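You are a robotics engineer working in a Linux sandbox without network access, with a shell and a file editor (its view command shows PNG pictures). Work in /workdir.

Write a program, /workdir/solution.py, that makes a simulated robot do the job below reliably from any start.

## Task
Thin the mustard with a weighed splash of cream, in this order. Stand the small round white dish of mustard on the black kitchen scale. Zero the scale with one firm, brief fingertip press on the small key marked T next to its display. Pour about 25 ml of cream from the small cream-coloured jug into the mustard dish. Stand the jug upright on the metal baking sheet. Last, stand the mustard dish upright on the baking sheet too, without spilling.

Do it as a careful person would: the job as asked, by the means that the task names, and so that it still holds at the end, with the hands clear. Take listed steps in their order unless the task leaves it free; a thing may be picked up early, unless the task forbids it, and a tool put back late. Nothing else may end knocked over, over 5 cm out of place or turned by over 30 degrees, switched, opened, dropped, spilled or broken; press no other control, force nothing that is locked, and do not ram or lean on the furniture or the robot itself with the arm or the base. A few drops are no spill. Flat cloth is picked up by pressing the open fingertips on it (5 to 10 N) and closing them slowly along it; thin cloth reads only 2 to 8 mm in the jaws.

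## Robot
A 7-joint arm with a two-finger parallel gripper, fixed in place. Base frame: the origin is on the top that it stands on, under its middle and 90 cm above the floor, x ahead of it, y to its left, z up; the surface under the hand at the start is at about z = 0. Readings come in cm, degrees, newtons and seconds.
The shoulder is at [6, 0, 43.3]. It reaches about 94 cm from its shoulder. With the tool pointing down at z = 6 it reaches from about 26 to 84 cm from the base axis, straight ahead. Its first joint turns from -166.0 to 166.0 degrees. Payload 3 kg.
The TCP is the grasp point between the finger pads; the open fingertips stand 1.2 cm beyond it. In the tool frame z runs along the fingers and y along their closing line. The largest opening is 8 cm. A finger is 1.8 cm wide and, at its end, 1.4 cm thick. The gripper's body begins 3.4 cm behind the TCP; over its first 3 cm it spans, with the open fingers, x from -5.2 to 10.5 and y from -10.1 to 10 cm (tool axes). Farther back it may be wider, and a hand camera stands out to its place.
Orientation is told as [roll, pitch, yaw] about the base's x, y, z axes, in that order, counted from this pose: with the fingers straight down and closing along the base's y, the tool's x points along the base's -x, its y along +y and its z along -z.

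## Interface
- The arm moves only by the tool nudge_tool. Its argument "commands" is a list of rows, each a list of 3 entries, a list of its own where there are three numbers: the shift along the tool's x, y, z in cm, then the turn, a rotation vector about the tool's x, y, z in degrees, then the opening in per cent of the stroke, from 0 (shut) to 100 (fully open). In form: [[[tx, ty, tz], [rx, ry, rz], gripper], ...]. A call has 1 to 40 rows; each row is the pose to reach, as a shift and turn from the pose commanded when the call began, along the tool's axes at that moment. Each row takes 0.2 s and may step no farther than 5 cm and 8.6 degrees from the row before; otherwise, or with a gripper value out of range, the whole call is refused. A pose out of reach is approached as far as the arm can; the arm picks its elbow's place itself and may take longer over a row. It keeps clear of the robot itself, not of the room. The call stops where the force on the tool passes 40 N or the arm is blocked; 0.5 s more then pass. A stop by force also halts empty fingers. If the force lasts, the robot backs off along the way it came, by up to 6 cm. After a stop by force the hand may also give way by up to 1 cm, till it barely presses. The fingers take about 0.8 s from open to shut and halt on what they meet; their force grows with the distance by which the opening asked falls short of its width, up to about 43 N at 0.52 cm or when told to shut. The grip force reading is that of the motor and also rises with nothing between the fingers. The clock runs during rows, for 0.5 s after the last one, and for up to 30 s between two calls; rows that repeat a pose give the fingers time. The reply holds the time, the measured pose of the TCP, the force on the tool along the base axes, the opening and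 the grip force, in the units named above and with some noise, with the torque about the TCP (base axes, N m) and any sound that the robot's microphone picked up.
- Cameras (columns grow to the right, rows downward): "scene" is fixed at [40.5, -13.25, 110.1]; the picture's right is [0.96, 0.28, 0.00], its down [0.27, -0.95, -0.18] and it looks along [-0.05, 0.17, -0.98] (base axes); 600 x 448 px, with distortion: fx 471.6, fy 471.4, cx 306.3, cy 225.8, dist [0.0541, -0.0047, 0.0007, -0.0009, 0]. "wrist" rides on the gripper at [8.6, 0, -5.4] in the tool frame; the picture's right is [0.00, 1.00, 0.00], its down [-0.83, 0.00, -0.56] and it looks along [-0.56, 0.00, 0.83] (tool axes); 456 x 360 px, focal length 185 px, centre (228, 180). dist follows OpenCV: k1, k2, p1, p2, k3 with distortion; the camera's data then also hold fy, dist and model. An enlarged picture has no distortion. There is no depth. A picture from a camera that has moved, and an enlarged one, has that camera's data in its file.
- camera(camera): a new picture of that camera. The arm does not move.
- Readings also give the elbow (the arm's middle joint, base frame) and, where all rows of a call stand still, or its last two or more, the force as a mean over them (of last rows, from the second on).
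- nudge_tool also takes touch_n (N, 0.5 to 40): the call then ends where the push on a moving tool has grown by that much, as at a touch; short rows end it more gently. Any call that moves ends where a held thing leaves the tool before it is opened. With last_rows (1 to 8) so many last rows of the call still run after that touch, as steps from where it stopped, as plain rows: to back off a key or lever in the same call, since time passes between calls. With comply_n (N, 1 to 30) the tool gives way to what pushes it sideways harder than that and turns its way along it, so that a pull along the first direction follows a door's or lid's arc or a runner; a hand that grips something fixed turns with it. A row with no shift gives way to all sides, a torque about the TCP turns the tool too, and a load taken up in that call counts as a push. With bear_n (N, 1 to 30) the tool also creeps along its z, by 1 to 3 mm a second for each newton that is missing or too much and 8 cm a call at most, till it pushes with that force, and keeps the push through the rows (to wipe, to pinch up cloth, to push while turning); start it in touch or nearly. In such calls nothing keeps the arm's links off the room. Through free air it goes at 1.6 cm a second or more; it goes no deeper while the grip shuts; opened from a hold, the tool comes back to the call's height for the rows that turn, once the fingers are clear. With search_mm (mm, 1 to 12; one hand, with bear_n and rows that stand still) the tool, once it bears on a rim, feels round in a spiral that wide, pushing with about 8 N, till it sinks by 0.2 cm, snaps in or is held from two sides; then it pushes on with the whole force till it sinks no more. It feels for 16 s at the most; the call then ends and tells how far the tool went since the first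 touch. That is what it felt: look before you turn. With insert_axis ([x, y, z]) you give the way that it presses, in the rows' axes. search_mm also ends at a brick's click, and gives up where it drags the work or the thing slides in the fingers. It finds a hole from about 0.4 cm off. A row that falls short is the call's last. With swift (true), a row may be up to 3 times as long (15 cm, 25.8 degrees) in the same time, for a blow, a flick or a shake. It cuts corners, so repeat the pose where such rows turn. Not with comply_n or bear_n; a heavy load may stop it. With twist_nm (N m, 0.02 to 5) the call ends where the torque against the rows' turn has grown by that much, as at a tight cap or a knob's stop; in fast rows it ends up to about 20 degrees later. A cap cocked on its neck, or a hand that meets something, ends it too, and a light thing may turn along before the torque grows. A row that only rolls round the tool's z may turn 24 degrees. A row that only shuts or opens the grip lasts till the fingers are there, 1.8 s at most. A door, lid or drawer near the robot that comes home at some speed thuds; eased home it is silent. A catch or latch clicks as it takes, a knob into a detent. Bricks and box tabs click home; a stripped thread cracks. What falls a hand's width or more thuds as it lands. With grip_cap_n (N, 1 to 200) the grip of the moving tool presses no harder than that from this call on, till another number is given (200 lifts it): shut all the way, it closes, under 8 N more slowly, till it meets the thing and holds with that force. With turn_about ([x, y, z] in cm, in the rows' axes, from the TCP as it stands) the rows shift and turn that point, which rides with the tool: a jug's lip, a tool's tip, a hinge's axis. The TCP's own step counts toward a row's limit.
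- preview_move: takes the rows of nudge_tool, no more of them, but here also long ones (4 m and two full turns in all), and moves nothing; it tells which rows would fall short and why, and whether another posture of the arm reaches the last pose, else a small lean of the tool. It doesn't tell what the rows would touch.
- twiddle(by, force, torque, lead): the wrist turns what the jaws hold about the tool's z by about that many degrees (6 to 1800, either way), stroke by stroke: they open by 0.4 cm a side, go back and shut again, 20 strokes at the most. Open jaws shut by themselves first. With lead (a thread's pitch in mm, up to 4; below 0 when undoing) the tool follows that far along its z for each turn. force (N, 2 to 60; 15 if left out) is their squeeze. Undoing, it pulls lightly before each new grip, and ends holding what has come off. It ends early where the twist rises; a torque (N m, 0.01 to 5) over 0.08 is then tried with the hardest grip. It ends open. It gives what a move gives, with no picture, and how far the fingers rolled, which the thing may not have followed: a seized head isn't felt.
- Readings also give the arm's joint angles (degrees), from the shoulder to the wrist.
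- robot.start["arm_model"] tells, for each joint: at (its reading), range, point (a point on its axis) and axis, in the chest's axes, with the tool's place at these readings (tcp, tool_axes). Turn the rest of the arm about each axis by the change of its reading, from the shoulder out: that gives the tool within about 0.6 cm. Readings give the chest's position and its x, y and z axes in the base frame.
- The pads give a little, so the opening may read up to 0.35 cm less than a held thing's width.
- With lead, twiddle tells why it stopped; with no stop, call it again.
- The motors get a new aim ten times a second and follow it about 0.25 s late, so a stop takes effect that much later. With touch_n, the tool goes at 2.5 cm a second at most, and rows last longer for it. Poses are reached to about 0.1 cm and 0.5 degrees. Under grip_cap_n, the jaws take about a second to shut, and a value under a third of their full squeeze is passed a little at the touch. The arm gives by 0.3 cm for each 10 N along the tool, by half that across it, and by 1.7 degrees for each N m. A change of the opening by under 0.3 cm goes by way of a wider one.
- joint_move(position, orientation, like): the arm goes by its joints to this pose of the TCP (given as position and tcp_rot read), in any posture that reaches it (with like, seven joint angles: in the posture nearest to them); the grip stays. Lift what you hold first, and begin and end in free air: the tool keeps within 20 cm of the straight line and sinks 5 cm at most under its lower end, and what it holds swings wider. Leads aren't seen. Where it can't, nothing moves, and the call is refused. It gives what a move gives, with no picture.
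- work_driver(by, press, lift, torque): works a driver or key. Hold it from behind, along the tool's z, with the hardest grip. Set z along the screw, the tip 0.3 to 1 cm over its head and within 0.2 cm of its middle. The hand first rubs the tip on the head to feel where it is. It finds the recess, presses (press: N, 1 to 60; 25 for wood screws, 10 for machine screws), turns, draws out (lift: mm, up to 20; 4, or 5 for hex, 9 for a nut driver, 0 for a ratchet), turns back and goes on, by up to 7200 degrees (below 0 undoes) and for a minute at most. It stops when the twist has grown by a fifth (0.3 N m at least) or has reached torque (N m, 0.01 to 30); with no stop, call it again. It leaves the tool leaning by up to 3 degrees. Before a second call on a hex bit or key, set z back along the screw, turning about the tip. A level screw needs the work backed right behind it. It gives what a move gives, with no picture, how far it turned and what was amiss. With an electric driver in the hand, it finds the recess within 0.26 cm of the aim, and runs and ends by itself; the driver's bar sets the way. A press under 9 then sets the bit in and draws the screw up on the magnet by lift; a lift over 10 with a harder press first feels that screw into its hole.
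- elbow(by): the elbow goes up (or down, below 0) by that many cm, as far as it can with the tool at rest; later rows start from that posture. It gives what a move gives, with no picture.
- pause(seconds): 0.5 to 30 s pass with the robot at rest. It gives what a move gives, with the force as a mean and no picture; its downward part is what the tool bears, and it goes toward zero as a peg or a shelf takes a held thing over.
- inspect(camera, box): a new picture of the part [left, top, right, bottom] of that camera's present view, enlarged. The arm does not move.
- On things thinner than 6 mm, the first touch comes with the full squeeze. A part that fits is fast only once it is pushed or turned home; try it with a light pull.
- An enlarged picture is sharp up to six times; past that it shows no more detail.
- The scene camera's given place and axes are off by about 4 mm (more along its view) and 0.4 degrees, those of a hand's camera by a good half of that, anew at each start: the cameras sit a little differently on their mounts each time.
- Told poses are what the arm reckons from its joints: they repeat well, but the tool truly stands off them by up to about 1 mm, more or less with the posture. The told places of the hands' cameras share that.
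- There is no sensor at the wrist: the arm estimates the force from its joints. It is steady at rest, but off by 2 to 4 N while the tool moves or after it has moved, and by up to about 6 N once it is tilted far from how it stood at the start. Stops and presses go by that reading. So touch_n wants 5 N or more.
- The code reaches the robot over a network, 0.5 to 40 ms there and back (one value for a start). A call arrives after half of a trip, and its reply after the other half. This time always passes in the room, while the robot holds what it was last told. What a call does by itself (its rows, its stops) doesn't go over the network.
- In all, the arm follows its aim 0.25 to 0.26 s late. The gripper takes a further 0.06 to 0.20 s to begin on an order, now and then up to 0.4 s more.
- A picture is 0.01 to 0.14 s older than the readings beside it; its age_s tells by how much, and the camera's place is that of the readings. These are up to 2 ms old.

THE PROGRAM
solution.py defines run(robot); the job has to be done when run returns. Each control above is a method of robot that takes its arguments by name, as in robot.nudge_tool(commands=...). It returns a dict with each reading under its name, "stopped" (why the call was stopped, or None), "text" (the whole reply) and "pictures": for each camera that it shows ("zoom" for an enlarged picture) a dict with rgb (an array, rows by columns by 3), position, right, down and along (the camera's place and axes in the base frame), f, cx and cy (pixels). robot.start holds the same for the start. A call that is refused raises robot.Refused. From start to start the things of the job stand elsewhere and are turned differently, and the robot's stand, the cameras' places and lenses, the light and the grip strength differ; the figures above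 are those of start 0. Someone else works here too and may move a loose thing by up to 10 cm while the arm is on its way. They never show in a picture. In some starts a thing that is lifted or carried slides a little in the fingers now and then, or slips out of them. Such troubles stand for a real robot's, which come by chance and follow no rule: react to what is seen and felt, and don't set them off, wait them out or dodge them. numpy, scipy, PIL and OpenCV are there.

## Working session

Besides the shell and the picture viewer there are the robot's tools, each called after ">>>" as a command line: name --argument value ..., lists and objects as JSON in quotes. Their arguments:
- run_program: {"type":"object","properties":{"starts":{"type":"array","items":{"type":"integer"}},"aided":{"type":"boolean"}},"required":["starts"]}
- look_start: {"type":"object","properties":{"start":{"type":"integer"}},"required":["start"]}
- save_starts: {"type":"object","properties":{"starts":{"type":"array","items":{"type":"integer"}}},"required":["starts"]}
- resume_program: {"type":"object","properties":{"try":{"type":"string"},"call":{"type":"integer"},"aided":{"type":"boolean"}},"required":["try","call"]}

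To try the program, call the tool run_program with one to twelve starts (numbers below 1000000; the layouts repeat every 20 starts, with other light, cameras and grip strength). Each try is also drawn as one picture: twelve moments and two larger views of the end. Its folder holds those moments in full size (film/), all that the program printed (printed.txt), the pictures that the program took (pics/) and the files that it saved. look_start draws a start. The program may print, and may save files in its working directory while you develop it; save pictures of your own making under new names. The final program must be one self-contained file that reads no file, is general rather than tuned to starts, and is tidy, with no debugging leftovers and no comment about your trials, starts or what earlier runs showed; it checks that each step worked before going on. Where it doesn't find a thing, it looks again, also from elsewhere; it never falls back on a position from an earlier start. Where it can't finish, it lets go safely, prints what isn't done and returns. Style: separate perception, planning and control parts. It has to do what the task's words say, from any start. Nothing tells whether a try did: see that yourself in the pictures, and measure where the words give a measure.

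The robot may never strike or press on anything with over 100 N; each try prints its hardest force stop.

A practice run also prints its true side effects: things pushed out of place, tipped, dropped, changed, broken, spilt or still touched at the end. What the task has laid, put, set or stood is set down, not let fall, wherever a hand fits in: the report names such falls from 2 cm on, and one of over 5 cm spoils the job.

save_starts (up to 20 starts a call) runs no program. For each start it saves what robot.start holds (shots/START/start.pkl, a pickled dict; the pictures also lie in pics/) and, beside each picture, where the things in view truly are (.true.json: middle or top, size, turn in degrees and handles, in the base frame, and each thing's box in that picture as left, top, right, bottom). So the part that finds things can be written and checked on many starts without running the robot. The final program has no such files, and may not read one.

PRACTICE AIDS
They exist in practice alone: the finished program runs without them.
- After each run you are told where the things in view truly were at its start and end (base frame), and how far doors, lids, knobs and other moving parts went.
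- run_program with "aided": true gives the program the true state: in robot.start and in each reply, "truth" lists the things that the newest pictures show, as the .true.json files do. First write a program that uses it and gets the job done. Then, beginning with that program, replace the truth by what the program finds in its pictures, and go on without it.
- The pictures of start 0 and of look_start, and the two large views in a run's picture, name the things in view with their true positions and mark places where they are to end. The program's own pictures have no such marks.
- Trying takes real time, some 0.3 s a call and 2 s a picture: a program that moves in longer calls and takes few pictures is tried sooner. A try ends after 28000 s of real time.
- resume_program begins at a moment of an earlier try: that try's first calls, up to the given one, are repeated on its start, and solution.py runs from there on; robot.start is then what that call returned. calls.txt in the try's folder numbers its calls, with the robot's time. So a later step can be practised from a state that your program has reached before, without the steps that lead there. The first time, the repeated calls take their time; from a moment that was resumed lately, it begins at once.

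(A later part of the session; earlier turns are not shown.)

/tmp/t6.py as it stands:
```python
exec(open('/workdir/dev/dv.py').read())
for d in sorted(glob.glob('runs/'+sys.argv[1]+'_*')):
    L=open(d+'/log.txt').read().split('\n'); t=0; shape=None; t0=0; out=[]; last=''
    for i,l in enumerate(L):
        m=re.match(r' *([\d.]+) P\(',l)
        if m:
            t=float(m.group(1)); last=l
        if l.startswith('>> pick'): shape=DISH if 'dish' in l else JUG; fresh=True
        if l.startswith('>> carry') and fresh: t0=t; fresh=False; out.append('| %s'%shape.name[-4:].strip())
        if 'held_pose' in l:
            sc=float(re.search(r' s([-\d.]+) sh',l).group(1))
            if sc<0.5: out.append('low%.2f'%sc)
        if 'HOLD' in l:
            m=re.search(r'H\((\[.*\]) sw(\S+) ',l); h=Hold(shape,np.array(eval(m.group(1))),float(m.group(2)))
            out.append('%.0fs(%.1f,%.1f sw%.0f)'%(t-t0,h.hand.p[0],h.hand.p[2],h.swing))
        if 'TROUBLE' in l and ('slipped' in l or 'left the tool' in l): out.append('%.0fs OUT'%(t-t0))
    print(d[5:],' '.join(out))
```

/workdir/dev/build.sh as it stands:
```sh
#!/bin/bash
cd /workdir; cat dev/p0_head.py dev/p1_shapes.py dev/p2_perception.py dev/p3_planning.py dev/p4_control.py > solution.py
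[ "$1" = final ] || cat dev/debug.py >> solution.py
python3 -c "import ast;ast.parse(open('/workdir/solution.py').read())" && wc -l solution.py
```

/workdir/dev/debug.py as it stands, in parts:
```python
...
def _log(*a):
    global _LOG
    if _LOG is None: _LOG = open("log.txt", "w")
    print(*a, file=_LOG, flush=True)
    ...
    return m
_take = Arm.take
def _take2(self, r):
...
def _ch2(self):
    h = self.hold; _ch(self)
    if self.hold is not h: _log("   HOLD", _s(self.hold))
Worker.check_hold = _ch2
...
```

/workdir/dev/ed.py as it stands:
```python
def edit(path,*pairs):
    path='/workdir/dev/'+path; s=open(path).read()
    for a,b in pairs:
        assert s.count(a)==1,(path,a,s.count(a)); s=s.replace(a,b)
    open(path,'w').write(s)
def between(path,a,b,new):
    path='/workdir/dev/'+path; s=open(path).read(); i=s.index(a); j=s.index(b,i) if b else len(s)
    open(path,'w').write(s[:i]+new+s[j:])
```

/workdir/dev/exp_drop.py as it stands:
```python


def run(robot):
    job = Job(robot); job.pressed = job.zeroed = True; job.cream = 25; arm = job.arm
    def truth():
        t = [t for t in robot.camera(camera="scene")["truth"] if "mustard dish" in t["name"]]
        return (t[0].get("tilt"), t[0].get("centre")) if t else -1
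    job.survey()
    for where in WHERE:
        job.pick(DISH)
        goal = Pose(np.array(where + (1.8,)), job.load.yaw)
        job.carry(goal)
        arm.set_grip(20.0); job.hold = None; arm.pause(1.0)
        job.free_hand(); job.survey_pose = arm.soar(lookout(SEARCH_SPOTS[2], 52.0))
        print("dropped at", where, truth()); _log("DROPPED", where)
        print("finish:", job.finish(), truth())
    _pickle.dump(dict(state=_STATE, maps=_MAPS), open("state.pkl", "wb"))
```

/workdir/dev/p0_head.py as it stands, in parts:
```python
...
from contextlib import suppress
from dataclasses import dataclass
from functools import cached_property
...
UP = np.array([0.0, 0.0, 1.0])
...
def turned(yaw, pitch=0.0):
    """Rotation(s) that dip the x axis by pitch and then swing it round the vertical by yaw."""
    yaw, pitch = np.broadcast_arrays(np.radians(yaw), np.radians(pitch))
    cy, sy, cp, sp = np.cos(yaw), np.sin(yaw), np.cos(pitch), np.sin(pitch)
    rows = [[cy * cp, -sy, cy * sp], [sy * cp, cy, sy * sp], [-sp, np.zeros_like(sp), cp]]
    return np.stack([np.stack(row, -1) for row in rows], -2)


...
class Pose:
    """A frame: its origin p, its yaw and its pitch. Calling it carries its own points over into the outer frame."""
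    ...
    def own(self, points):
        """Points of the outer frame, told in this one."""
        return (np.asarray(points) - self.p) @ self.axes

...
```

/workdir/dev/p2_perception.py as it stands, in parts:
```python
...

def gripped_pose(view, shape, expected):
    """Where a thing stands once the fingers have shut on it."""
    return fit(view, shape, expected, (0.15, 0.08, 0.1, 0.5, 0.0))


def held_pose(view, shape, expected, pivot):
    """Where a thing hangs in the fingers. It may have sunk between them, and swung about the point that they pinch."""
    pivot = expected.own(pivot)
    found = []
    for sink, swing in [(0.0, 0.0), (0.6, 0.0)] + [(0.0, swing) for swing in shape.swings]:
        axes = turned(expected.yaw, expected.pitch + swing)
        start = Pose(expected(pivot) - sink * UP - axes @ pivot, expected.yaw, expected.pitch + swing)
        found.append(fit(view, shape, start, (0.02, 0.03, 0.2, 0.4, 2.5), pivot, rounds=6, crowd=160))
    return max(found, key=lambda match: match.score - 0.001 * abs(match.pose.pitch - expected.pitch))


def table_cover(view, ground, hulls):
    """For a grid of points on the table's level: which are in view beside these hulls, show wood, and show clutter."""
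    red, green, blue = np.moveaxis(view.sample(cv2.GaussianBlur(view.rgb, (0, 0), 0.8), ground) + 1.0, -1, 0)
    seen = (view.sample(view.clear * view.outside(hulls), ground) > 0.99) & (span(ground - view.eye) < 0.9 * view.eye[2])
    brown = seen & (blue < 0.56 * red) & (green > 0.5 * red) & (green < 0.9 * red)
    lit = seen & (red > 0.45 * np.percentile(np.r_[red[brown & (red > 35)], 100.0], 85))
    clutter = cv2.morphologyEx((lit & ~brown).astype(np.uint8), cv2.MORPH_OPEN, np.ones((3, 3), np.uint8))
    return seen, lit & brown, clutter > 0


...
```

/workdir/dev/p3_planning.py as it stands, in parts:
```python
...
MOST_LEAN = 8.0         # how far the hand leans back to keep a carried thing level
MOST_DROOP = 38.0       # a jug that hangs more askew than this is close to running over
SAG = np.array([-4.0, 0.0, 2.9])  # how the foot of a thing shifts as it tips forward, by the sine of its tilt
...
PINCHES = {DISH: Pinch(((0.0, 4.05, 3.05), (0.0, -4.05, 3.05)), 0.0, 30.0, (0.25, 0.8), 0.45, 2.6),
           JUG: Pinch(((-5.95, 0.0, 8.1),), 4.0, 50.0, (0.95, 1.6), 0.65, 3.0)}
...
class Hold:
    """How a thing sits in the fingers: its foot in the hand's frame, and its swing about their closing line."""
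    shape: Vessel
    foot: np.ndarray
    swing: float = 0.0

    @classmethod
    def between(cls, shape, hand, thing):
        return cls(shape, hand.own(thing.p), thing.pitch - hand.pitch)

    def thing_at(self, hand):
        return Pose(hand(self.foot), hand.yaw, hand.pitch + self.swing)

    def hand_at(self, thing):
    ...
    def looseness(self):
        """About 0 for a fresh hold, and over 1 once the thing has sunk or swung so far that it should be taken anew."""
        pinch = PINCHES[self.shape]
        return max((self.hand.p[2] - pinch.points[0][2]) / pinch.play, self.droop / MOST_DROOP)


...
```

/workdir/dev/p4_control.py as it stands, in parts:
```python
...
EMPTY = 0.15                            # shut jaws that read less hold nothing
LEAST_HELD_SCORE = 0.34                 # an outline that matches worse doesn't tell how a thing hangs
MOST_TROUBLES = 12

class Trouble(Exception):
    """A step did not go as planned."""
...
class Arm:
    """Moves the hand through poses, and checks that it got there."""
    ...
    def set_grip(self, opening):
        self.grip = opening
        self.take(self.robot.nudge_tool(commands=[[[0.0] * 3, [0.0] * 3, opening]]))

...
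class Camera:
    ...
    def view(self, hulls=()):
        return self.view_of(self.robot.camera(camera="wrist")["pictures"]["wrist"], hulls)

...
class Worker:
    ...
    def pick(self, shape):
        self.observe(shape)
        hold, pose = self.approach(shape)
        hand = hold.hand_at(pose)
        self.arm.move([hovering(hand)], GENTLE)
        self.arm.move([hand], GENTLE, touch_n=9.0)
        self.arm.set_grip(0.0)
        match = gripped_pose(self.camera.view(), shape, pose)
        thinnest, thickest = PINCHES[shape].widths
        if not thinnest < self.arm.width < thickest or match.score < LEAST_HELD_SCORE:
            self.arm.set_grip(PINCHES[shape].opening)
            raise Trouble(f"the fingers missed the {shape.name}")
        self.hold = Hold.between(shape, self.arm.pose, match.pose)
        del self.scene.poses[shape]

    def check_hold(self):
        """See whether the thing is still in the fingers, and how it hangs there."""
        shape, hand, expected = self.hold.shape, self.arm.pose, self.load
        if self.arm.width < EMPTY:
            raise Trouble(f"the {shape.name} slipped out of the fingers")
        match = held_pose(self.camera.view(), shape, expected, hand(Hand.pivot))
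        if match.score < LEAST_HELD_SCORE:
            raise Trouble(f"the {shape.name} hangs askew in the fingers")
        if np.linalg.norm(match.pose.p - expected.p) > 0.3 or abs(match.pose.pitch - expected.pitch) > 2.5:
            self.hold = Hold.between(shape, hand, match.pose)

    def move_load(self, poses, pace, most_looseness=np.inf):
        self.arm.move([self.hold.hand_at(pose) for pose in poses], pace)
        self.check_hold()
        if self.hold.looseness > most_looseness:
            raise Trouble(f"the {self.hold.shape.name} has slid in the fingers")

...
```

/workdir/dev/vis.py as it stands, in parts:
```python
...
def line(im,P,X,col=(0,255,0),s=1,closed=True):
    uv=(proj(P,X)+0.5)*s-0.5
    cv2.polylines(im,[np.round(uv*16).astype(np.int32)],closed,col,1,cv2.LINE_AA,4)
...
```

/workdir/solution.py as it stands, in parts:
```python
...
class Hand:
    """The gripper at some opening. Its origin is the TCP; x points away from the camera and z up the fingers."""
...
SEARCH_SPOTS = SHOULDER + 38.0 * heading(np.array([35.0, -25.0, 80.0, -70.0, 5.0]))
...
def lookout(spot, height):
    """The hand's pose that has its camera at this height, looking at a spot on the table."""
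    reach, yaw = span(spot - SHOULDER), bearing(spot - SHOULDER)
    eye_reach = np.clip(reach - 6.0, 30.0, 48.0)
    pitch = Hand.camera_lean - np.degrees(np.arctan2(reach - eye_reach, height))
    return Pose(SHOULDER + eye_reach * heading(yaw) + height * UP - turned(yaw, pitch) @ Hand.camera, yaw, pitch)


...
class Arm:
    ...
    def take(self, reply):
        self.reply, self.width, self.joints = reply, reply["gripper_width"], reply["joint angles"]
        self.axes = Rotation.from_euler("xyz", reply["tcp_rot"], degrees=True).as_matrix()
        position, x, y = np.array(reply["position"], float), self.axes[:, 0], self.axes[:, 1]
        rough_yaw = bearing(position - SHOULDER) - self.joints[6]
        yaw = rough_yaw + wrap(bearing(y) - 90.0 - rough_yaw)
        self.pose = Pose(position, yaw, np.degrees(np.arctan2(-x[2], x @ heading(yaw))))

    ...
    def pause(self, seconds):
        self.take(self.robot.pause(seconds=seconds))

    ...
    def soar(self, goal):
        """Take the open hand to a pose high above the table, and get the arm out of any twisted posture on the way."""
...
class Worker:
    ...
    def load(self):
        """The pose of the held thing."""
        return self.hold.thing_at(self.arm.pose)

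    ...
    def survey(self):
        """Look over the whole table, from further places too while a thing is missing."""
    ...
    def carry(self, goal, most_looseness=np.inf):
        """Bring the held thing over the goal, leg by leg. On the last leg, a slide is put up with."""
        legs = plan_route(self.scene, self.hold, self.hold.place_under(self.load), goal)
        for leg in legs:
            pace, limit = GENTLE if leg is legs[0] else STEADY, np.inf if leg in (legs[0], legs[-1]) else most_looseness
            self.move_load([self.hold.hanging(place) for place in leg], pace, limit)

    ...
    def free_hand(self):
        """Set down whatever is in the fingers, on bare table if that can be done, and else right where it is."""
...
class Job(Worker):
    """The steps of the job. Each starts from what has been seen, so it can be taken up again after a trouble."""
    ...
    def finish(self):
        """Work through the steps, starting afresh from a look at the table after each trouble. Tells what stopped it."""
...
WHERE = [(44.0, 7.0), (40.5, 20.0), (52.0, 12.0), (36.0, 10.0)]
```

View /tmp/m.png

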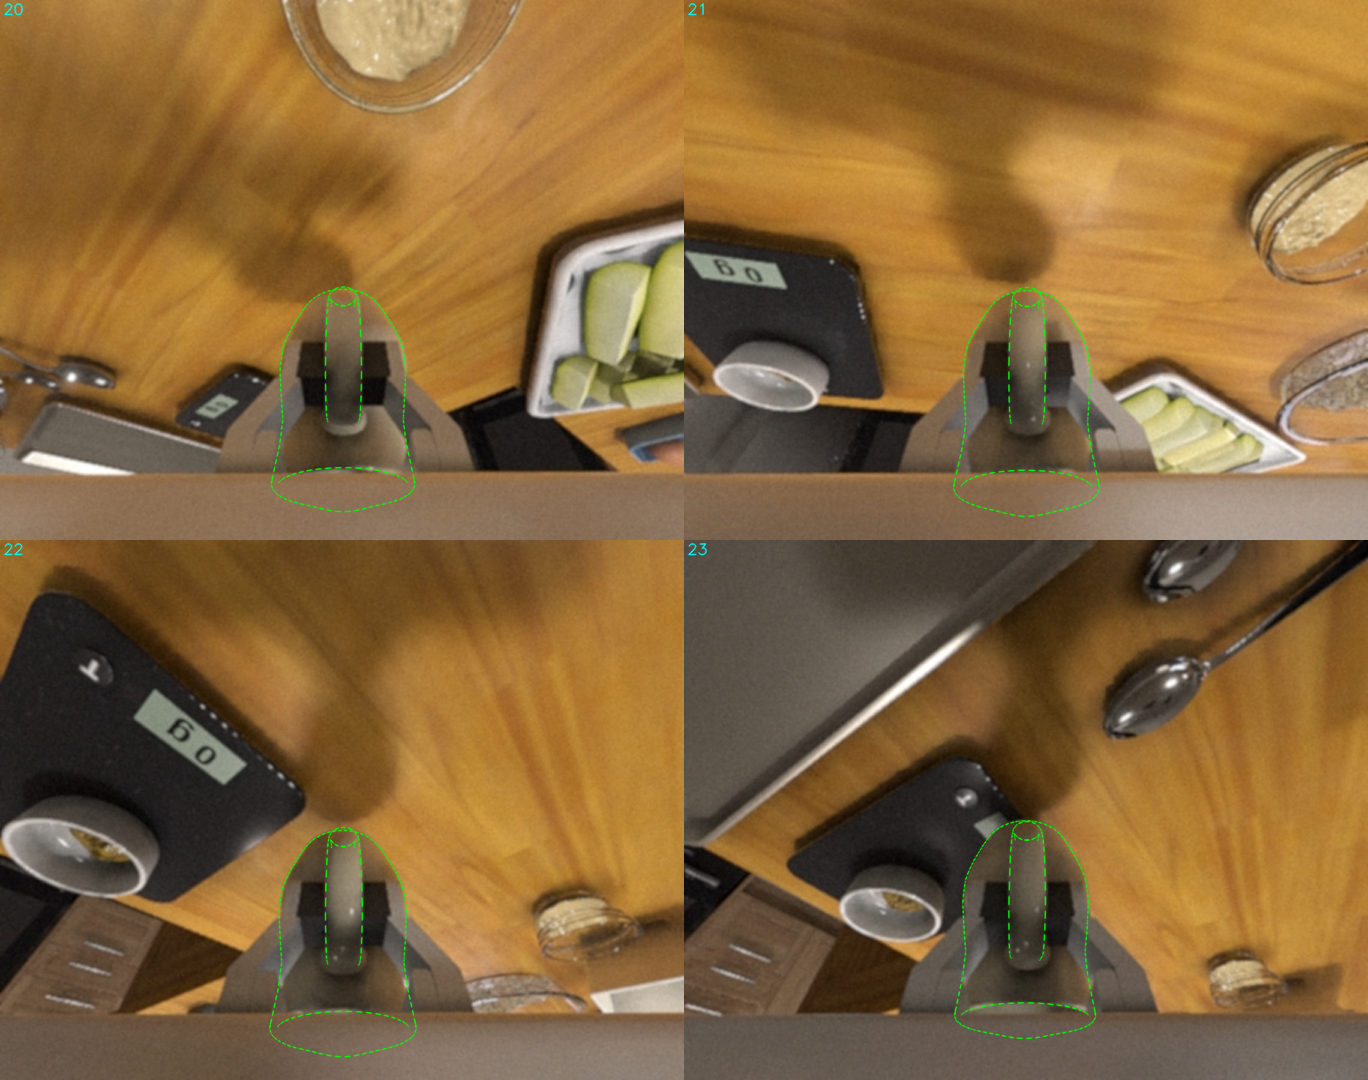

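```bash
cd /workdir; cat > /tmp/e7.py <<'E'
exec(open('/workdir/dev/ed.py').read())
edit('p0_head.py',('from dataclasses import dataclass','from dataclasses import dataclass, replace'))
edit('p3_planning.py',
('''    """How a thing sits in the fingers: its foot in the hand's frame, and its swing about their closing line."""
    shape: Vessel
    foot: np.ndarray
    swing: float = 0.0
''','''    """How a thing sits in the fingers."""
    shape: Vessel
    foot: np.ndarray    # in the hand's frame
    swing: float = 0.0  # about the fingers' closing line
    unseen: int = 0     # how many looks in a row have failed to confirm this
'''),
('''        """About 0 for a fresh hold, and over 1 once the thing has sunk or swung so far that it should be taken anew."""
''','''        """About 0 for a fresh hold, and over 1 once it is so poor that the thing should be taken anew."""
'''),
('self.droop / MOST_DROOP)','self.droop / MOST_DROOP, self.unseen / 2.5)'))
between('p2_perception.py','def gripped_pose(','def table_cover(','''def gripped_pose(view, shape, expected):
    """Where a thing stands once the fingers have shut on it; as expected, unless the view clearly shows otherwise."""
    match = fit(view, shape, expected, (0.15, 0.08, 0.1, 0.5, 0.0))
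    return match.pose if match.score > shape.least_score else expected


def held_pose(view, shape, expected, pivot):
    """Where a thing hangs that may have sunk between the fingers and swung about their pivot; None if that is unclear."""
    pivot = expected.own(pivot)
    found = []
    for sink, swing in [(0.0, 0.0), (0.6, 0.0)] + [(0.0, swing) for swing in shape.swings]:
        axes = turned(expected.yaw, expected.pitch + swing)
        start = Pose(expected(pivot) - sink * UP - axes @ pivot, expected.yaw, expected.pitch + swing)
        found.append(fit(view, shape, start, (0.02, 0.03, 0.2, 0.4, 2.5), pivot, rounds=6, crowd=160))
    match = max(found, key=lambda match: match.score - 0.001 * abs(match.pose.pitch - expected.pitch))
    return match.pose if match.score > 0.42 else None


''')
between('p4_control.py','        match = gripped_pose(','    def move_load(','''        thinnest, thickest = PINCHES[shape].widths
        if not thinnest < self.arm.width < thickest:
            self.arm.set_grip(PINCHES[shape].opening)
            raise Trouble(f"the fingers missed the {shape.name}")
        self.hold = Hold.between(shape, self.arm.pose, gripped_pose(self.camera.view(), shape, pose))
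        del self.scene.poses[shape]

    def check_hold(self):
        """See whether the thing is still in the fingers, and how it hangs there."""
        shape, hand, expected = self.hold.shape, self.arm.pose, self.load
        if self.arm.width < EMPTY:
            raise Trouble(f"the {shape.name} slipped out of the fingers")
        pose = held_pose(self.camera.view(), shape, expected, hand(Hand.pivot))
        if pose is None:
            self.hold = replace(self.hold, unseen=self.hold.unseen + 1)
        else:
            moved = np.linalg.norm(pose.p - expected.p) > 0.3 or abs(pose.pitch - expected.pitch) > 2.5
            self.hold = Hold.between(shape, hand, pose if moved else expected)

''')
edit('p4_control.py',('''LEAST_HELD_SCORE = 0.34                 # an outline that matches worse doesn't tell how a thing hangs
''',''))
edit('debug.py',('if self.hold is not h: _log','if np.abs(self.hold.foot - h.foot).max() > 1e-6 or self.hold.unseen: _log'),
('_take = Arm.take','''_fit = fit; _SC = []
def fit(*a, **k):
    m = _fit(*a, **k); _SC.append(m.score); return m
_hp = held_pose
def held_pose(*a):
    _SC.clear(); r = _hp(*a); _log("        held_pose best s%.2f sh" % max(_SC)); return r
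_take = Arm.take'''))
E
python3 /tmp/e7.py; python3 - <<'E'
s=open('/tmp/t6.py').read().replace("if 'held_pose' in l:","if 'held_pose' in l and ' sh' in l:")
open('/tmp/t6.py','w').write(s)
s=open('/workdir/dev/exp_drop.py').read()
s=s.replace('''    for where in WHERE:
        job.pick(DISH)
''','''    for where in WHERE:
      with suppress(Trouble):
        job.pick(DISH)
''')
open('/workdir/dev/exp_drop.py','w').write(s)
E
dev/build.sh; cat dev/exp_drop.py >> solution.py; echo "WHERE = [(52.0, 12.0), (44.0, 7.0), (41.0, 24.0), (36.0, 10.0), (27.0, 16.5), (42.0, 12.5)]" >> solution.py; python3 -m pyflakes solution.py 2>/dev/null | head
```

```text
1354 solution.py
```

>>> resume_program --try "016_start58" --call 128 --aided true

```text
start 58: the program crashed; ended at 430 s after 115 calls; force stops 0; side effects: none; picture: runs/018_start58/film.png
truly, at the start (base frame, cm): mustard dish middle [53.6, 38.3, 1.6], turned 156.0 degrees; kitchen scale pan top [54.8, 22.0, 1.8], turned -90.0 degrees; kitchen scale tare button middle [44.4, 16.5, 1.9], slid to -0.0 (shut 0.0, open 0.2); milk jug middle [39.9, 43.1, 5.0], turned 137.0 degrees; baking sheet top [48.5, -4.5, 0.4], turned 0.0 degrees; baking sheet middle [48.5, -4.5, 0.9], turned 0.0 degrees; kitchen scale middle [53.0, 22.0, 0.9], turned -90.0 degrees; whisk middle [25.0, -5.5, 2.7], turned -87.0 degrees; spoon middle [24.5, 16.5, 0.9], turned 6.0 degrees; teaspoon middle [22.5, 12.0, 0.7], turned -2.0 degrees
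truly, at the end (base frame, cm): mustard dish middle [41.1, 6.6, 2.9], turned 30.0 degrees; kitchen scale pan top [54.8, 22.0, 1.8], turned -90.0 degrees; kitchen scale tare button middle [44.4, 16.5, 1.9], slid to -0.0 (shut 0.0, open 0.2); milk jug middle [55.2, -3.2, 5.4], turned -122.0 degrees; baking sheet top [48.5, -4.5, 0.4], turned 0.0 degrees; baking sheet middle [48.5, -4.5, 0.9], turned 0.0 degrees; spoon middle [24.5, 16.5, 0.9], turned 6.0 degrees; teaspoon middle [22.5, 12.0, 0.7], turned -2.0 degrees; kitchen scale middle [53.0, 22.0, 0.9], turned -90.0 degrees; tongs middle [18.9, -6.2, 1.5], turned -92.0 degrees
truly, parts that move: kitchen scale tare button slides from 0 (shut) to 2 (open) mm: -0 at the start, -0 to -0 on the way, -0 at the end
dropped at (52.0, 12.0) (1, [52.0, 12.1, 3.3])
finish: None (0, [40.1, -4.5, 2.0])
dropped at (44.0, 7.0) (17, [43.9, 5.9, 2.7])
finish: None (0, [40.9, -4.7, 2.0])
trouble: carry stopped in row 11: the held thing left the tool; the commanded pose is now the measured one
error: observe KeyError(<<run_path>.Dish object at 0x7fda0a4317f0>)
Traceback (most recent call last):
  File "solution.py", line 1365, in run
    job.pick(DISH)
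    ~~~~~~~~^^^^^^
  File "solution.py", line 1305, in g
    try: r = f(*a, **k)
             ~^^^^^^^^^
  File "solution.py", line 1048, in pick
    self.observe(shape)
    ~~~~~~~~~~~~^^^^^^^
  File "solution.py", line 1305, in g
    try: r = f(*a, **k)
             ~^^^^^^^^^
  File "solution.py", line 1017, in observe
    view = self.look_down(self.scene.poses[wanted[0]].p, 38.0)
                          ~~~~~~~~~~~~~~~~^^^^^^^^^^^
KeyError: <<run_path>.Dish object at 0x7fda0a4317f0>
```

```bash
cd /workdir; cat > dev/exp_drop.py <<'E'


def run(robot):
    job = Job(robot); job.pressed = job.zeroed = True; job.cream = 25; arm = job.arm
    def truth():
        t = [t for t in robot.camera(camera="scene")["truth"] if "mustard dish" in t["name"]]
        return (t[0].get("tilt"), t[0].get("centre")) if t else -1
    job.survey()
    for where in WHERE:
        with suppress(Trouble):
            job.pick(DISH)
            job.carry(Pose(np.array(where + (1.8,)), job.load.yaw))
            arm.set_grip(20.0); job.hold = None; arm.pause(1.0)
        job.free_hand(); arm.soar(lookout(SEARCH_SPOTS[2], 52.0))
        print("dropped at", where, truth()); _log("DROPPED", where)
        print("finish:", job.finish(), truth())
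    _pickle.dump(dict(state=_STATE, maps=_MAPS), open("state.pkl", "wb"))
E
dev/build.sh; cat dev/exp_drop.py >> solution.py; echo "WHERE = [(41.0, 24.0), (36.0, 10.0), (27.0, 16.5), (42.0, 12.5)]" >> solution.py; dev/lg 018_start58 'DROPPED (44' 45
```

```text
1354 solution.py
DROPPED (44.0, 7.0)
>> free_hand
>> survey
 337.7 P([36.4, 21.2, 43.2] y35 p27) w7.97 g0 q [43, -13, -8, 130, -1, 90, 1] F [-2, 3, 1]  
 349.0 P([39.6, -15.7, 43.3] y-25 p28) w7.97 g0 q [17, -17, -39, 130, -7, 91, 8] F [0, 2, 1]  
 350.9 P([39.6, -15.6, 43.2] y-25 p27) w7.97 g0 q [-25, -13, 0, 130, 0, 90, 0] F [-1, 1, 2]  
>> dish_to_sheet
>> pick mustard dish
>> observe mustard dish
 359.3 P([43.1, 5.3, 29.4] y8 p26) w7.97 g0 q [-8, -3, 16, 141, 1, 67, 0] F [0, 2, 3]  
>> approach mustard dish
      plan_grasp Scene mustard dish -> [H([0.0, 4.05, -3.05] sw0.0 L0.00) P([43.8, 5.3, 0.4] y-20 p0)]
 365.5 P([42.4, 1.5, 13.5] y-20 p0) w2.41 g0 q [-4, 15, 4, 160, -10, 5, 29] F [-2, 1, 1]  
      close_pose view mustard dish P([43.8, 5.3, 0.4] y-20 p0) 0.65 -> None
      perched_pose view P([43.8, 5.3, 0.4] y-20 p0) -> P([43.9, 5.9, 1.0] y267 p14)
      plan_grasp Scene mustard dish -> [H([0.0, -4.05, -3.05] sw0.0 L0.00) P([43.9, 5.9, 1.0] y77 p-14)]
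 372.7 P([39.8, 6.1, 13.5] y77 p-14) w2.41 g0 q [-46, 23, 35, 162, -45, -2, -46] F [0, 1, 2]  
      close_pose view mustard dish P([43.9, 5.9, 1.0] y77 p-14) 0.65 -> P([43.9, 5.9, 1.0] y77 p-14)
 373.9 P([39.8, 6.1, 13.5] y77 p-14) w2.41 g0 q [-44, 22, 33, 163, -44, -3, -46] F [-2, 2, 2]  
 378.7 P([39.9, 6.0, 3.9] y77 p-14) w2.41 g0 q [-10, 41, 2, 154, -40, -20, -47] F [-3, 2, 2]  
 379.9 P([39.9, 6.0, 3.9] y77 p-14) w0.61 g27 q [-10, 41, 2, 154, -40, -20, -47] F [-3, 2, 1]  
      gripped_pose view mustard dish P([43.9, 5.9, 1.0] y77 p-14) -> P([44.1, 6.0, 0.9] y77 p-14)
>> stand_on baking sheet
      plan_place Scene H([0.22, -4.15, -3.17] sw-0.1 L0.26) P([44.1, 6.0, 0.9] y77 p-14) array(3, 3) -> P([41.0, -4.5, 0.4] y-13 p0)
>> carry P([41.0, -4.5, 0.4] y-13 p0) inf
 382.5 P([39.8, 5.8, 7.6] y77 p0) w0.52 g27 q [9, 28, -6, 158, -30, -6, -43] F [-1, 1, 1]  
   HOLD H([0.22, -4.15, -3.17] sw-0.1 L0.40)
 386.9 P([40.1, 11.3, 7.6] y17 p-0) w0.52 g27 q [18, 28, 1, 157, 2, -5, 0] F [-1, 1, 1]  
   HOLD H([0.75, -4.11, -3.77] sw-10.9 L1.76)
 390.5 P([41.8, -0.5, 8.3] y-13 p11) w0.52 g27 q [3, 26, -2, 152, 14, 14, 1] F [-1, 1, -1]  
   HOLD H([0.67, -4.04, -3.43] sw-12.2 L0.99)
      still_there view baking sheet P([49.0, -4.6, 0.0] y-0 p0) -> True
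>> set_down P([41.0, -4.5, 0.4] y-13 p0)
 393.5 P([42.0, -0.6, 5.1] y-13 p12) w0.52 g27 q [1, 32, 0, 148, 14, 12, 0] F [-2, 2, 1]  
 396.0 P([42.0, -0.6, 3.7] y-13 p12) w0.52 g27 q [0, 35, 0, 147, 14, 10, 0] F [-1, 2, 3] stopped in row 8: the force on the tool changed by as much as was aske 
>> release
 397.5 P([42.0, -0.6, 3.7] y-13 p12) w2.44 g0 q [0, 35, 0, 147, 14, 10, 0] F [-2, 1, 3]  
 399.7 P([42.0, -0.6, 13.5] y-13 p12) w2.44 g0 q [4, 15, -4, 154, 10, 23, 3] F [-2, 2, 4]  
>> observe baking sheet mustard dish
 401.8 P([48.5, -4.6, 29.4] y-6 p25) w8.00 g0 q [2, 6, -8, 131, 1, 69, -1] F [-1, 1, 1]  
>> observe baking sheet mustard dish jug
 406.4 P([47.7, -4.5, 29.5] y-6 p25) w8.00 g0 q [2, 4, -8, 133, 0, 69, -1] F [-1, 3, 2]  
>> pick mustard dish
>> observe mustard dish
 411.4 P([40.9, -4.6, 29.2] y-8 p26) w8.00 g0 q [2, -5, -9, 145, -1, 67, 1] F [1, 1, 1]  
```

>>> resume_program --try "016_start58" --call 128 --aided true

```text
start 58: the program ran to its end; ended at 627 s after 217 calls; force stops 0; side effects: spilled 5 ml or g; something was spilt; picture: runs/019_start58/film.png
truly, at the start (base frame, cm): mustard dish middle [53.6, 38.3, 1.6], turned 156.0 degrees; kitchen scale pan top [54.8, 22.0, 1.8], turned -90.0 degrees; kitchen scale tare button middle [44.4, 16.5, 1.9], slid to -0.0 (shut 0.0, open 0.2); milk jug middle [39.9, 43.1, 5.0], turned 137.0 degrees; baking sheet top [48.5, -4.5, 0.4], turned 0.0 degrees; baking sheet middle [48.5, -4.5, 0.9], turned 0.0 degrees; kitchen scale middle [53.0, 22.0, 0.9], turned -90.0 degrees; whisk middle [25.0, -5.5, 2.7], turned -87.0 degrees; spoon middle [24.5, 16.5, 0.9], turned 6.0 degrees; teaspoon middle [22.5, 12.0, 0.7], turned -2.0 degrees
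truly, at the end (base frame, cm): mustard dish middle [40.3, -4.8, 2.0], turned 99.0 degrees; kitchen scale pan top [54.8, 22.0, 1.8], turned -90.0 degrees; kitchen scale tare button middle [44.4, 16.5, 1.9], slid to -0.0 (shut 0.0, open 0.2); milk jug middle [55.2, -3.2, 5.4], turned -122.0 degrees; baking sheet top [48.5, -4.5, 0.4], turned 0.0 degrees; baking sheet middle [48.5, -4.5, 0.9], turned 0.0 degrees; whisk middle [25.0, -5.5, 2.7], turned -87.0 degrees; kitchen scale middle [53.0, 22.0, 0.9], turned -90.0 degrees; tongs middle [18.9, -6.2, 1.5], turned -92.0 degrees; teaspoon middle [22.4, 10.9, 0.7], turned -10.0 degrees; spoon middle [24.5, 16.3, 0.9], turned 6.0 degrees
truly, parts that move: kitchen scale tare button slides from 0 (shut) to 2 (open) mm: -0 at the start, -0 to -0 on the way, -0 at the end
dropped at (41.0, 24.0) (24, [40.1, 24.0, 2.6])
finish: None (0, [40.3, -4.5, 2.0])
dropped at (36.0, 10.0) (25, [35.9, 10.8, 2.7])
finish: None (0, [40.9, -4.7, 2.0])
dropped at (27.0, 16.5) (18, [27.3, 14.3, 2.7])
finish: None (0, [40.2, -4.6, 2.0])
dropped at (42.0, 12.5) (25, [40.9, 13.0, 2.7])
finish: None (0, [40.3, -4.8, 2.0])
```

```bash
cd /workdir; grep -E "DROPPED|perched|close_pose|gripped|plan_grasp|HOLD|TROUBLE|held_pose best" runs/019_start58/log.txt | cut -c1-150 | head -120
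```

```text
      plan_grasp Scene mustard dish -> [H([0.0, -4.05, -3.05] sw0.0 L0.00) P([56.6, 21.6, 1.8] y30 p0)]
      close_pose view mustard dish P([56.6, 21.6, 1.8] y30 p0) 0.65 -> P([56.7, 21.7, 1.8] y30 p0)
      gripped_pose view mustard dish P([56.7, 21.7, 1.8] y30 p0) -> P([56.9, 21.8, 1.7] y31 p0)
        held_pose best s0.97 sh
        held_pose best s0.99 sh
        held_pose best s0.97 sh
DROPPED (41.0, 24.0)
      plan_grasp Scene mustard dish -> [H([0.0, 4.05, -3.05] sw0.0 L0.00) P([39.3, 23.9, 0.0] y30 p0)]
      close_pose view mustard dish P([39.3, 23.9, 0.0] y30 p0) 0.65 -> None
      perched_pose view P([39.3, 23.9, 0.0] y30 p0) -> P([40.1, 24.1, 0.9] y181 p21)
      plan_grasp Scene mustard dish -> [H([0.0, -4.05, -3.05] sw0.0 L0.00) P([40.1, 24.1, 0.9] y1 p-21)]
      close_pose view mustard dish P([40.1, 24.1, 0.9] y1 p-21) 0.65 -> P([40.1, 23.9, 0.9] y1 p-21)
      gripped_pose view mustard dish P([40.1, 23.9, 0.9] y1 p-21) -> P([40.1, 24.1, 1.0] y1 p-21)
        held_pose best s0.90 sh
        held_pose best s0.89 sh
        held_pose best s0.72 sh
        held_pose best s0.78 sh
        held_pose best s0.75 sh
      plan_grasp Scene mustard dish -> [H([0.0, 4.05, -3.05] sw0.0 L0.00) P([40.2, -4.5, 0.4] y10 p0)]
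      close_pose view mustard dish P([40.2, -4.5, 0.4] y10 p0) 0.65 -> P([40.3, -4.5, 0.4] y10 p0)
      gripped_pose view mustard dish P([40.3, -4.5, 0.4] y10 p0) -> P([40.6, -4.6, 0.3] y8 p0)
        held_pose best s0.82 sh
        held_pose best s0.85 sh
        held_pose best s0.85 sh
DROPPED (36.0, 10.0)
      plan_grasp Scene mustard dish -> [H([0.0, -4.05, -3.05] sw0.0 L0.00) P([36.0, 11.4, 0.0] y-50 p0)]
      close_pose view mustard dish P([36.0, 11.4, 0.0] y-50 p0) 0.65 -> None
      perched_pose view P([36.0, 11.4, 0.0] y-50 p0) -> P([35.9, 11.0, 1.0] y80 p21)
      plan_grasp Scene mustard dish -> [H([0.0, 4.05, -3.05] sw0.0 L0.00) P([35.9, 11.0, 1.0] y80 p21)]
      close_pose view mustard dish P([35.9, 11.0, 1.0] y80 p21) 0.65 -> P([35.9, 11.0, 1.0] y80 p21)
      gripped_pose view mustard dish P([35.9, 11.0, 1.0] y80 p21) -> P([36.0, 11.1, 1.0] y82 p21)
        held_pose best s0.89 sh
        held_pose best s0.85 sh
        held_pose best s0.88 sh
        held_pose best s0.87 sh
        held_pose best s0.85 sh
      plan_grasp Scene mustard dish -> [H([0.0, 4.05, -3.05] sw0.0 L0.00) P([40.9, -4.7, 0.4] y-0 p0)]
      close_pose view mustard dish P([40.9, -4.7, 0.4] y-0 p0) 0.65 -> P([41.0, -4.6, 0.4] y-0 p0)
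      gripped_pose view mustard dish P([41.0, -4.6, 0.4] y-0 p0) -> P([41.2, -4.7, 0.2] y2 p0)
        held_pose best s0.83 sh
        held_pose best s0.89 sh
        held_pose best s0.91 sh
DROPPED (27.0, 16.5)
      plan_grasp Scene mustard dish -> [H([0.0, 4.05, -3.05] sw0.0 L0.00) P([27.2, 13.9, 0.0] y100 p-0)]
      close_pose view mustard dish P([27.2, 13.9, 0.0] y100 p-0) 0.65 -> None
      perched_pose view P([27.2, 13.9, 0.0] y100 p-0) -> P([27.3, 14.7, 1.1] y277 p18)
      plan_grasp Scene mustard dish -> [H([0.0, -4.05, -3.05] sw0.0 L0.00) P([27.3, 14.7, 1.1] y-73 p18)]
      close_pose view mustard dish P([27.3, 14.7, 1.1] y-73 p18) 0.65 -> P([27.2, 14.7, 1.1] y-73 p18)
      gripped_pose view mustard dish P([27.2, 14.7, 1.1] y-73 p18) -> P([27.3, 14.7, 1.1] y-76 p18)
        held_pose best s0.93 sh
        held_pose best s0.89 sh
        held_pose best s0.81 sh
        held_pose best s0.77 sh
        held_pose best s0.74 sh
      plan_grasp Scene mustard dish -> [H([0.0, 4.05, -3.05] sw0.0 L0.00) P([40.1, -4.6, 0.4] y10 p0)]
      close_pose view mustard dish P([40.1, -4.6, 0.4] y10 p0) 0.65 -> P([40.2, -4.6, 0.4] y10 p0)
      gripped_pose view mustard dish P([40.2, -4.6, 0.4] y10 p0) -> P([40.4, -4.6, 0.2] y10 p0)
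        held_pose best s0.86 sh
        held_pose best s0.87 sh
        held_pose best s0.94 sh
DROPPED (42.0, 12.5)
      plan_grasp Scene mustard dish -> [H([0.0, -4.05, -3.05] sw0.0 L0.00) P([40.6, 12.9, 0.0] y30 p0)]
      close_pose view mustard dish P([40.6, 12.9, 0.0] y30 p0) 0.65 -> None
      perched_pose view P([40.6, 12.9, 0.0] y30 p0) -> P([41.4, 13.3, 1.2] y207 p24)
      plan_grasp Scene mustard dish -> [H([0.0, 4.05, -3.05] sw0.0 L0.00) P([41.4, 13.3, 1.2] y27 p-24)]
      close_pose view mustard dish P([41.4, 13.3, 1.2] y27 p-24) 0.65 -> P([41.5, 13.4, 1.2] y27 p-24)
      gripped_pose view mustard dish P([41.5, 13.4, 1.2] y27 p-24) -> P([41.6, 13.4, 1.2] y26 p-24)
        held_pose best s0.67 sh
        held_pose best s0.73 sh
        held_pose best s0.72 sh
        held_pose best s0.72 sh
        held_pose best s0.71 sh
```

```bash
cd /workdir; sed -n '/^class Worker/,$p' dev/p4_control.py
```

```text
class Worker:
    """The skills that the job is made of: looking, picking, carrying, setting down and reading the scale."""

    def __init__(self, robot):
        self.arm = Arm(robot)
        self.camera = Camera(robot, self.arm)
        self.scene = Scene()
        self.hold = None
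        self.doubted = set()

    @property
    def load(self):
        """The pose of the held thing."""
        return self.hold.thing_at(self.arm.pose)

    def load_hulls(self):
        return [self.load(hull) for hull in self.hold.shape.hulls] if self.hold else []

    def find(self, view, shape, around, reach):
        """A thing's match in a view; a vessel is taken to stand on whatever lies beneath it."""
        support = self.scene.under if shape in PINCHES else (lambda point: point * FLAT)
        match = locate(view, shape, support(around), reach)
        if match and abs(support(match.pose.p)[2] - match.pose.p[2]) > 0.1:
            match = locate(view, shape, support(match.pose.p), 3.0)
        return match

    def look_down(self, spot, height):
        self.arm.soar(lookout(spot, height))
        return self.camera.view()

    def survey(self):
        """Look over the whole table, from further places too while a thing is missing."""
        earlier, scores, views = dict(self.scene.poses), {}, []
        for spot in SEARCH_SPOTS:
            views.append(self.look_down(spot, 52.0))
            for shape in THINGS:
                match = self.find(views[-1], shape, spot, 50.0)
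                if match and match.score > scores.get(shape, 0.0):
                    known = shape in earlier and span(earlier[shape].p - match.pose.p) < 1.0
                    self.scene.poses[shape], scores[shape] = earlier[shape] if known else match.pose, match.score
            if len(views) > 1 and len(scores) == len(THINGS):
                break
        self.scene.poses = {shape: self.scene.poses[shape] for shape in scores}
        for view in views:
            self.scene.note_cover(*table_cover(view, GROUND, self.scene.hulls()))
        missing = [shape for shape in THINGS if shape not in scores]
        if missing:
            raise DeadEnd("found no upright " + " and no ".join(shape.name for shape in missing))

    def observe(self, *wanted):
        """Look down on these things to learn just where they are, and note any other thing in view that has moved."""
        view = self.look_down(self.scene.poses[wanted[0]].p, 38.0)
        for shape in THINGS:
            before = self.scene.poses[shape].p
            match = self.find(view, shape, before, 14.0)
            if match and (shape in wanted or match.score > 0.6 and span(match.pose.p - before) > 2.0):
                self.scene.poses[shape] = match.pose
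            elif shape in wanted:
                raise Trouble(f"the {shape.name} is not where it was")
        self.scene.note_cover(*table_cover(view, GROUND, self.scene.hulls()))

    def doubt(self, shape):
        """Break off to look whether a thing has been moved, unless that was done for it before."""
        if shape not in self.doubted:
            self.doubted.add(shape)
            self.scene.distrust_around(shape)
            raise Trouble(f"the {shape.name} may have been moved")

    def approach(self, shape):
        """Hover over a thing, ready to come down on it. Tells the hold to take, and the thing's pose as seen from there."""
        for _ in range(2):
            hold, expected = plan_grasp(self.scene, shape)
            self.arm.travel(hovering(hold.hand_at(expected)), PINCHES[shape].opening)
            view = self.camera.view()
            pose = close_pose(view, shape, expected, shape.least_close_score)
            if pose:
                return hold, pose
            if shape is DISH:
                self.scene.poses[DISH] = perched_pose(view, expected)
        raise Trouble(f"the {shape.name} is not where it was")

    def pick(self, shape):
        self.observe(shape)
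        hold, pose = self.approach(shape)
        hand = hold.hand_at(pose)
        self.arm.move([hovering(hand)], GENTLE)
        self.arm.move([hand], GENTLE, touch_n=9.0)
        self.arm.set_grip(0.0)
        thinnest, thickest = PINCHES[shape].widths
        if not thinnest < self.arm.width < thickest:
            self.arm.set_grip(PINCHES[shape].opening)
            raise Trouble(f"the fingers missed the {shape.name}")
        self.hold = Hold.between(shape, self.arm.pose, gripped_pose(self.camera.view(), shape, pose))
        del self.scene.poses[shape]

    def check_hold(self):
        """See whether the thing is still in the fingers, and how it hangs there."""
        shape, hand, expected = self.hold.shape, self.arm.pose, self.load
        if self.arm.width < EMPTY:
            raise Trouble(f"the {shape.name} slipped out of the fingers")
        pose = held_pose(self.camera.view(), shape, expected, hand(Hand.pivot))
        if pose is None:
            self.hold = replace(self.hold, unseen=self.hold.unseen + 1)
        else:
            moved = np.linalg.norm(pose.p - expected.p) > 0.3 or abs(pose.pitch - expected.pitch) > 2.5
            self.hold = Hold.between(shape, hand, pose if moved else expected)

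    def move_load(self, poses, pace, most_looseness=np.inf):
        self.arm.move([self.hold.hand_at(pose) for pose in poses], pace)
        self.check_hold()
        if self.hold.looseness > most_looseness:
            raise Trouble(f"the {self.hold.shape.name} has slid in the fingers")

    def carry(self, goal, most_looseness=np.inf):
        """Bring the held thing over the goal, leg by leg. On the last leg, a slide is put up with."""
        legs = plan_route(self.scene, self.hold, self.hold.place_under(self.load), goal)
        for leg in legs:
            pace, limit = GENTLE if leg is legs[0] else STEADY, np.inf if leg in (legs[0], legs[-1]) else most_looseness
            self.move_load([self.hold.hanging(place) for place in leg], pace, limit)

    def lower(self, goal):
        """Creep down with the held thing upright, to a little under the goal; tells whether it met something."""
        depth = max(0.8, goal.p[2] - self.load.p[2] + 1.0)
        return self.arm.glide([self.hold.hand_at(goal.shifted(-depth * UP))], CREEP, touch_n=6.0)

    def set_down(self, goal):
        """Level the held thing just over the goal, lower it till it is felt and seen to stand, and let go."""
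        self.move_load([goal.shifted(1.2 * UP)], GENTLE)
        for _ in range(4):
            touched = self.lower(goal)
            self.check_hold()
            if touched and abs(self.load.pitch) < 6.0:
                if self.load.p[2] > goal.p[2] + 0.8:
                    raise Trouble(f"something lies under the {self.hold.shape.name}")
                return self.release()
        raise Trouble(f"the {self.hold.shape.name} would not stand")

    def release(self):
        self.scene.poses[self.hold.shape] = Pose(self.scene.under(self.load.p), self.load.yaw)
        self.arm.set_grip(PINCHES[self.hold.shape].opening)
        self.hold = None
        self.arm.rise()

    def stand_on(self, support, most_looseness=np.inf):
        """Stand the held thing on the scale or the sheet, and look whether it is there."""
        shape = self.hold.shape
        goal = plan_place(self.scene, self.hold, self.load, self.scene.spots_on(support, shape))
        self.carry(goal, most_looseness)
        if not still_there(self.camera.view(self.load_hulls()), support, self.scene.poses[support]):
            self.doubt(support)
        self.set_down(goal)
        self.observe(support, shape)
        if not self.scene.stands_on(shape, support):
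            raise Trouble(f"the {shape.name} is not on the {support.name}")

    def free_hand(self):
        """Set down whatever is in the fingers, on bare table if that can be done, and else right where it is."""
        spots = self.scene.bare_spots(self.arm.pose.p)
        if self.hold and self.arm.width > EMPTY and len(spots):
            with suppress(Trouble, self.arm.robot.Refused):
                goal = plan_place(self.scene, self.hold, self.load, spots)
                self.carry(goal)
                self.set_down(goal)
        if self.hold and self.arm.width > EMPTY:
            below = Pose(self.scene.under(self.load.p) - UP, self.load.yaw)
            self.arm.glide([self.hold.hand_at(below)], GENTLE, touch_n=6.0)
            self.release()
        self.hold = None
        self.arm.rise()

    def read_scale(self):
        """The grams on the display a moment from now; None if it can't be read from here."""
        scale = self.scene.poses[SCALE]
        for _ in range(3):
            self.arm.pause(0.8)
            view = self.camera.close_up(scale(SCALE.display.middle), 4.5, self.load_hulls())
            grams = read_display(view, scale) if view else None
            if grams is not None:
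                return grams
        return None

    def weigh(self):
        """The grams on the display once it has settled, or None."""
        before, grams = np.inf, self.read_scale()
        for _ in range(6):
            if grams not in (None, before):
                before, grams = grams, self.read_scale()
        return grams


class Job(Worker):
    """The steps of the job. Each starts from what has been seen, so it can be taken up again after a trouble."""

    def __init__(self, robot):
        super().__init__(robot)
        self.pressed, self.zeroed, self.cream = False, False, 0
        self.sides = list(POUR_SIDES)

    @property
    def poured(self):
        return self.cream >= CREAM_GRAMS - CREAM_SLACK

    def steps_left(self):
        poured = self.poured
        steps = [("stand the mustard dish on the scale", self.dish_to_scale, poured or self.scene.stands_on(DISH, SCALE)),
                 ("zero the scale", self.zero_scale, self.zeroed),
                 ("pour the cream", self.pour_cream, poured),
                 ("stand the jug on the baking sheet", self.jug_to_sheet, poured and self.scene.stands_on(JUG, SHEET)),
                 ("stand the dish on the baking sheet", self.dish_to_sheet, poured and self.scene.stands_on(DISH, SHEET))]
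        return [(words, step) for words, step, done in steps if not done]

    def dish_to_scale(self):
        self.pick(DISH)
        self.stand_on(SCALE, 1.0)

    def weigh_over_key(self, presses):
        """The first of these pressing poses from above which the display can be read, and what it shows."""
        for hand in presses:
            self.arm.travel(hovering(hand), 0.0)
            grams = self.weigh()
            if grams is not None:
                return hand, grams
        raise Trouble("the display can't be read")

    def zero_scale(self):
        presses = plan_presses(self.scene)
        hand, grams = self.weigh_over_key(presses)
        if grams == 0 and not self.pressed:
            self.doubt(DISH)
        if grams != 0 or not self.pressed:
            self.arm.move([hand.shifted(0.8 * UP)], GENTLE, touch_n=9.0)
            heights = 0.5, 0.2, -0.1, -0.4, -0.7, -1.0, 0.3, 1.8
            self.arm.nudge([hand.shifted(height * UP) for height in heights], touch_n=6.0, last_rows=2)
            self.pressed = True
            _, grams = self.weigh_over_key(presses[presses.index(hand):])
        if grams != 0:
            raise Trouble(f"the scale shows {grams} g after the press")
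        self.zeroed = True

    def pour_cream(self):
        self.pick(JUG)
        waiting = stand_by(self.scene, self.sides[0])
        self.carry(waiting, 1.0)
        dish = close_pose(self.camera.view(self.load_hulls()), DISH, Pose(self.scene.poses[DISH].p, waiting.yaw), 0.5)
        if dish is None:
            self.scene.distrust_around(SCALE)
            raise Trouble(f"the {DISH.name} is not where it was")
        self.move_load([pouring(dish, self.hold.droop)], STEADY, 1.0)
        try:
            for tilt in (max(30.0, self.hold.droop), SAFE_TILT, DRY_TILT):
                self.tilt_jug(dish, tilt, 1.4)
            self.meter(dish)
            self.tilt_jug(dish, SAFE_TILT)
            self.cream = self.weigh() or self.cream
        finally:
            if self.arm.width > EMPTY:
                self.tilt_jug(dish, self.hold.droop)
        if not self.poured:
            raise Trouble(f"only {self.cream} g of cream is in the dish")

    def tilt_jug(self, dish, tilt, most_looseness=np.inf):
        self.move_load([pouring(dish, between) for between in np.linspace(self.load.pitch, tilt, 12)[1:]], GENTLE, most_looseness)

    def meter(self, dish):
        """Tilt the jug a little further whenever the scale stands still, till the cream is in."""
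        tilt = DRY_TILT
        while self.cream < CREAM_GRAMS - 1:
            grams = self.read_scale()
            if grams is None:
                self.sides.append(self.sides.pop(0))
                raise Trouble("the display can't be read")
            if grams < -CREAM_SLACK:
                raise Trouble("the dish is off the scale")
            if tilt > STEEPEST_TILT:
                raise DeadEnd("no more cream comes out of the jug")
            if grams == self.cream:
                tilt += np.clip(0.7 * (CREAM_GRAMS - grams) / GRAMS_PER_DEGREE, 0.3, 2.0)
                self.arm.move([self.hold.hand_at(pouring(dish, tilt))], CREEP)
            self.cream = grams

    def jug_to_sheet(self):
        if self.hold is None:
            self.pick(JUG)
        self.stand_on(SHEET)

    def dish_to_sheet(self):
        self.pick(DISH)
        self.stand_on(SHEET)
        self.observe(SHEET, DISH, JUG)

    def finish(self):
        """Work through the steps, starting afresh from a look at the table after each trouble. Tells what stopped it."""
        hitch = None
        for _ in range(MOST_TROUBLES):
            try:
                self.free_hand()
                self.survey()
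                while self.steps_left():
                    self.steps_left()[0][1]()
                return None
            except (Trouble, self.arm.robot.Refused) as trouble:
                hitch = trouble
            except DeadEnd as dead_end:
                return dead_end
        return hitch


def run(robot):
    job = Job(robot)
    hitch = job.finish()
    if hitch is None:
        print(f"Done: {job.cream} g of cream is in the mustard; the jug and the dish stand on the baking sheet.")
        return
    with suppress(robot.Refused):
        job.free_hand()
    print(f"Stopped, as {hitch}. Not done: " + "; ".join(words for words, _ in job.steps_left()) + ".")
```

```bash
cd /workdir; cat > /tmp/e8.py <<'E'
exec(open('/workdir/dev/ed.py').read())
edit('p3_planning.py',('MOST_DROOP = 38.0 ','MOST_DROOP = 46.0 '))
E
python3 /tmp/e8.py
cat > dev/exp_swing.py <<'E'


def run(robot):
    job = Job(robot); job.pressed = job.zeroed = True; arm = job.arm
    def truth():
        t = [t for t in robot.camera(camera="scene")["truth"] if "jug" in t["name"]]
        return (t[0].get("tilt"), t[0].get("centre")) if t else -1
    count = [0]; check = job.check_hold
    def weak_check():
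        if job.hold.shape is JUG:
            count[0] += 1
            if count[0] in CAPS:
                for cap in (CAPS[count[0]], 200):
                    arm.take(robot.nudge_tool(commands=[[[0.0] * 3, [0.0] * 3, 0.0]] * 5, grip_cap_n=cap))
        check()
        if job.hold.shape is JUG: print(count[0], "hand %.0f est %.0f" % (arm.pose.pitch, job.load.pitch), np.round(job.load([-1.87, 0, 5.0]), 1), truth())
    job.check_hold = weak_check
    print("finish:", job.finish(), job.cream)
    _pickle.dump(dict(state=_STATE, maps=_MAPS), open("state.pkl", "wb"))
E
dev/build.sh; cat dev/exp_swing.py >> solution.py; echo "CAPS = {2: 7, 3: 4}" >> solution.py; dev/lg 016_start58 '>> pour_cream' 6; grep -E "camera|inspect" runs/016_start58/calls.txt | sed -n 12,22p
```

```text
1354 solution.py
>> pour_cream
>> pick jug
>> observe jug
  86.2 P([40.5, 40.9, 29.5] y50 p25) w7.97 g0 q [22, 24, 30, 108, -11, 76, 8] F [-1, 2, 0]  
      plan_grasp Scene jug -> [H([5.37, 0.0, -8.5] sw4.0 L0.00) P([41.2, 41.8, 0.0] y-43 p0)]
  95.0 P([36.8, 46.0, 13.6] y-43 p-4) w3.97 g0 q [54, 32, 2, 124, -11, 25, 109] F [-1, 2, 3]  
27 60.7 s camera
30 68.5 s inspect
32 70.0 s inspect
38 81.7 s inspect
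40 83.2 s inspect
42 86.2 s camera
44 95.1 s camera
48 100.8 s camera
50 103.2 s camera
52 108.4 s camera
54 112.3 s camera
```

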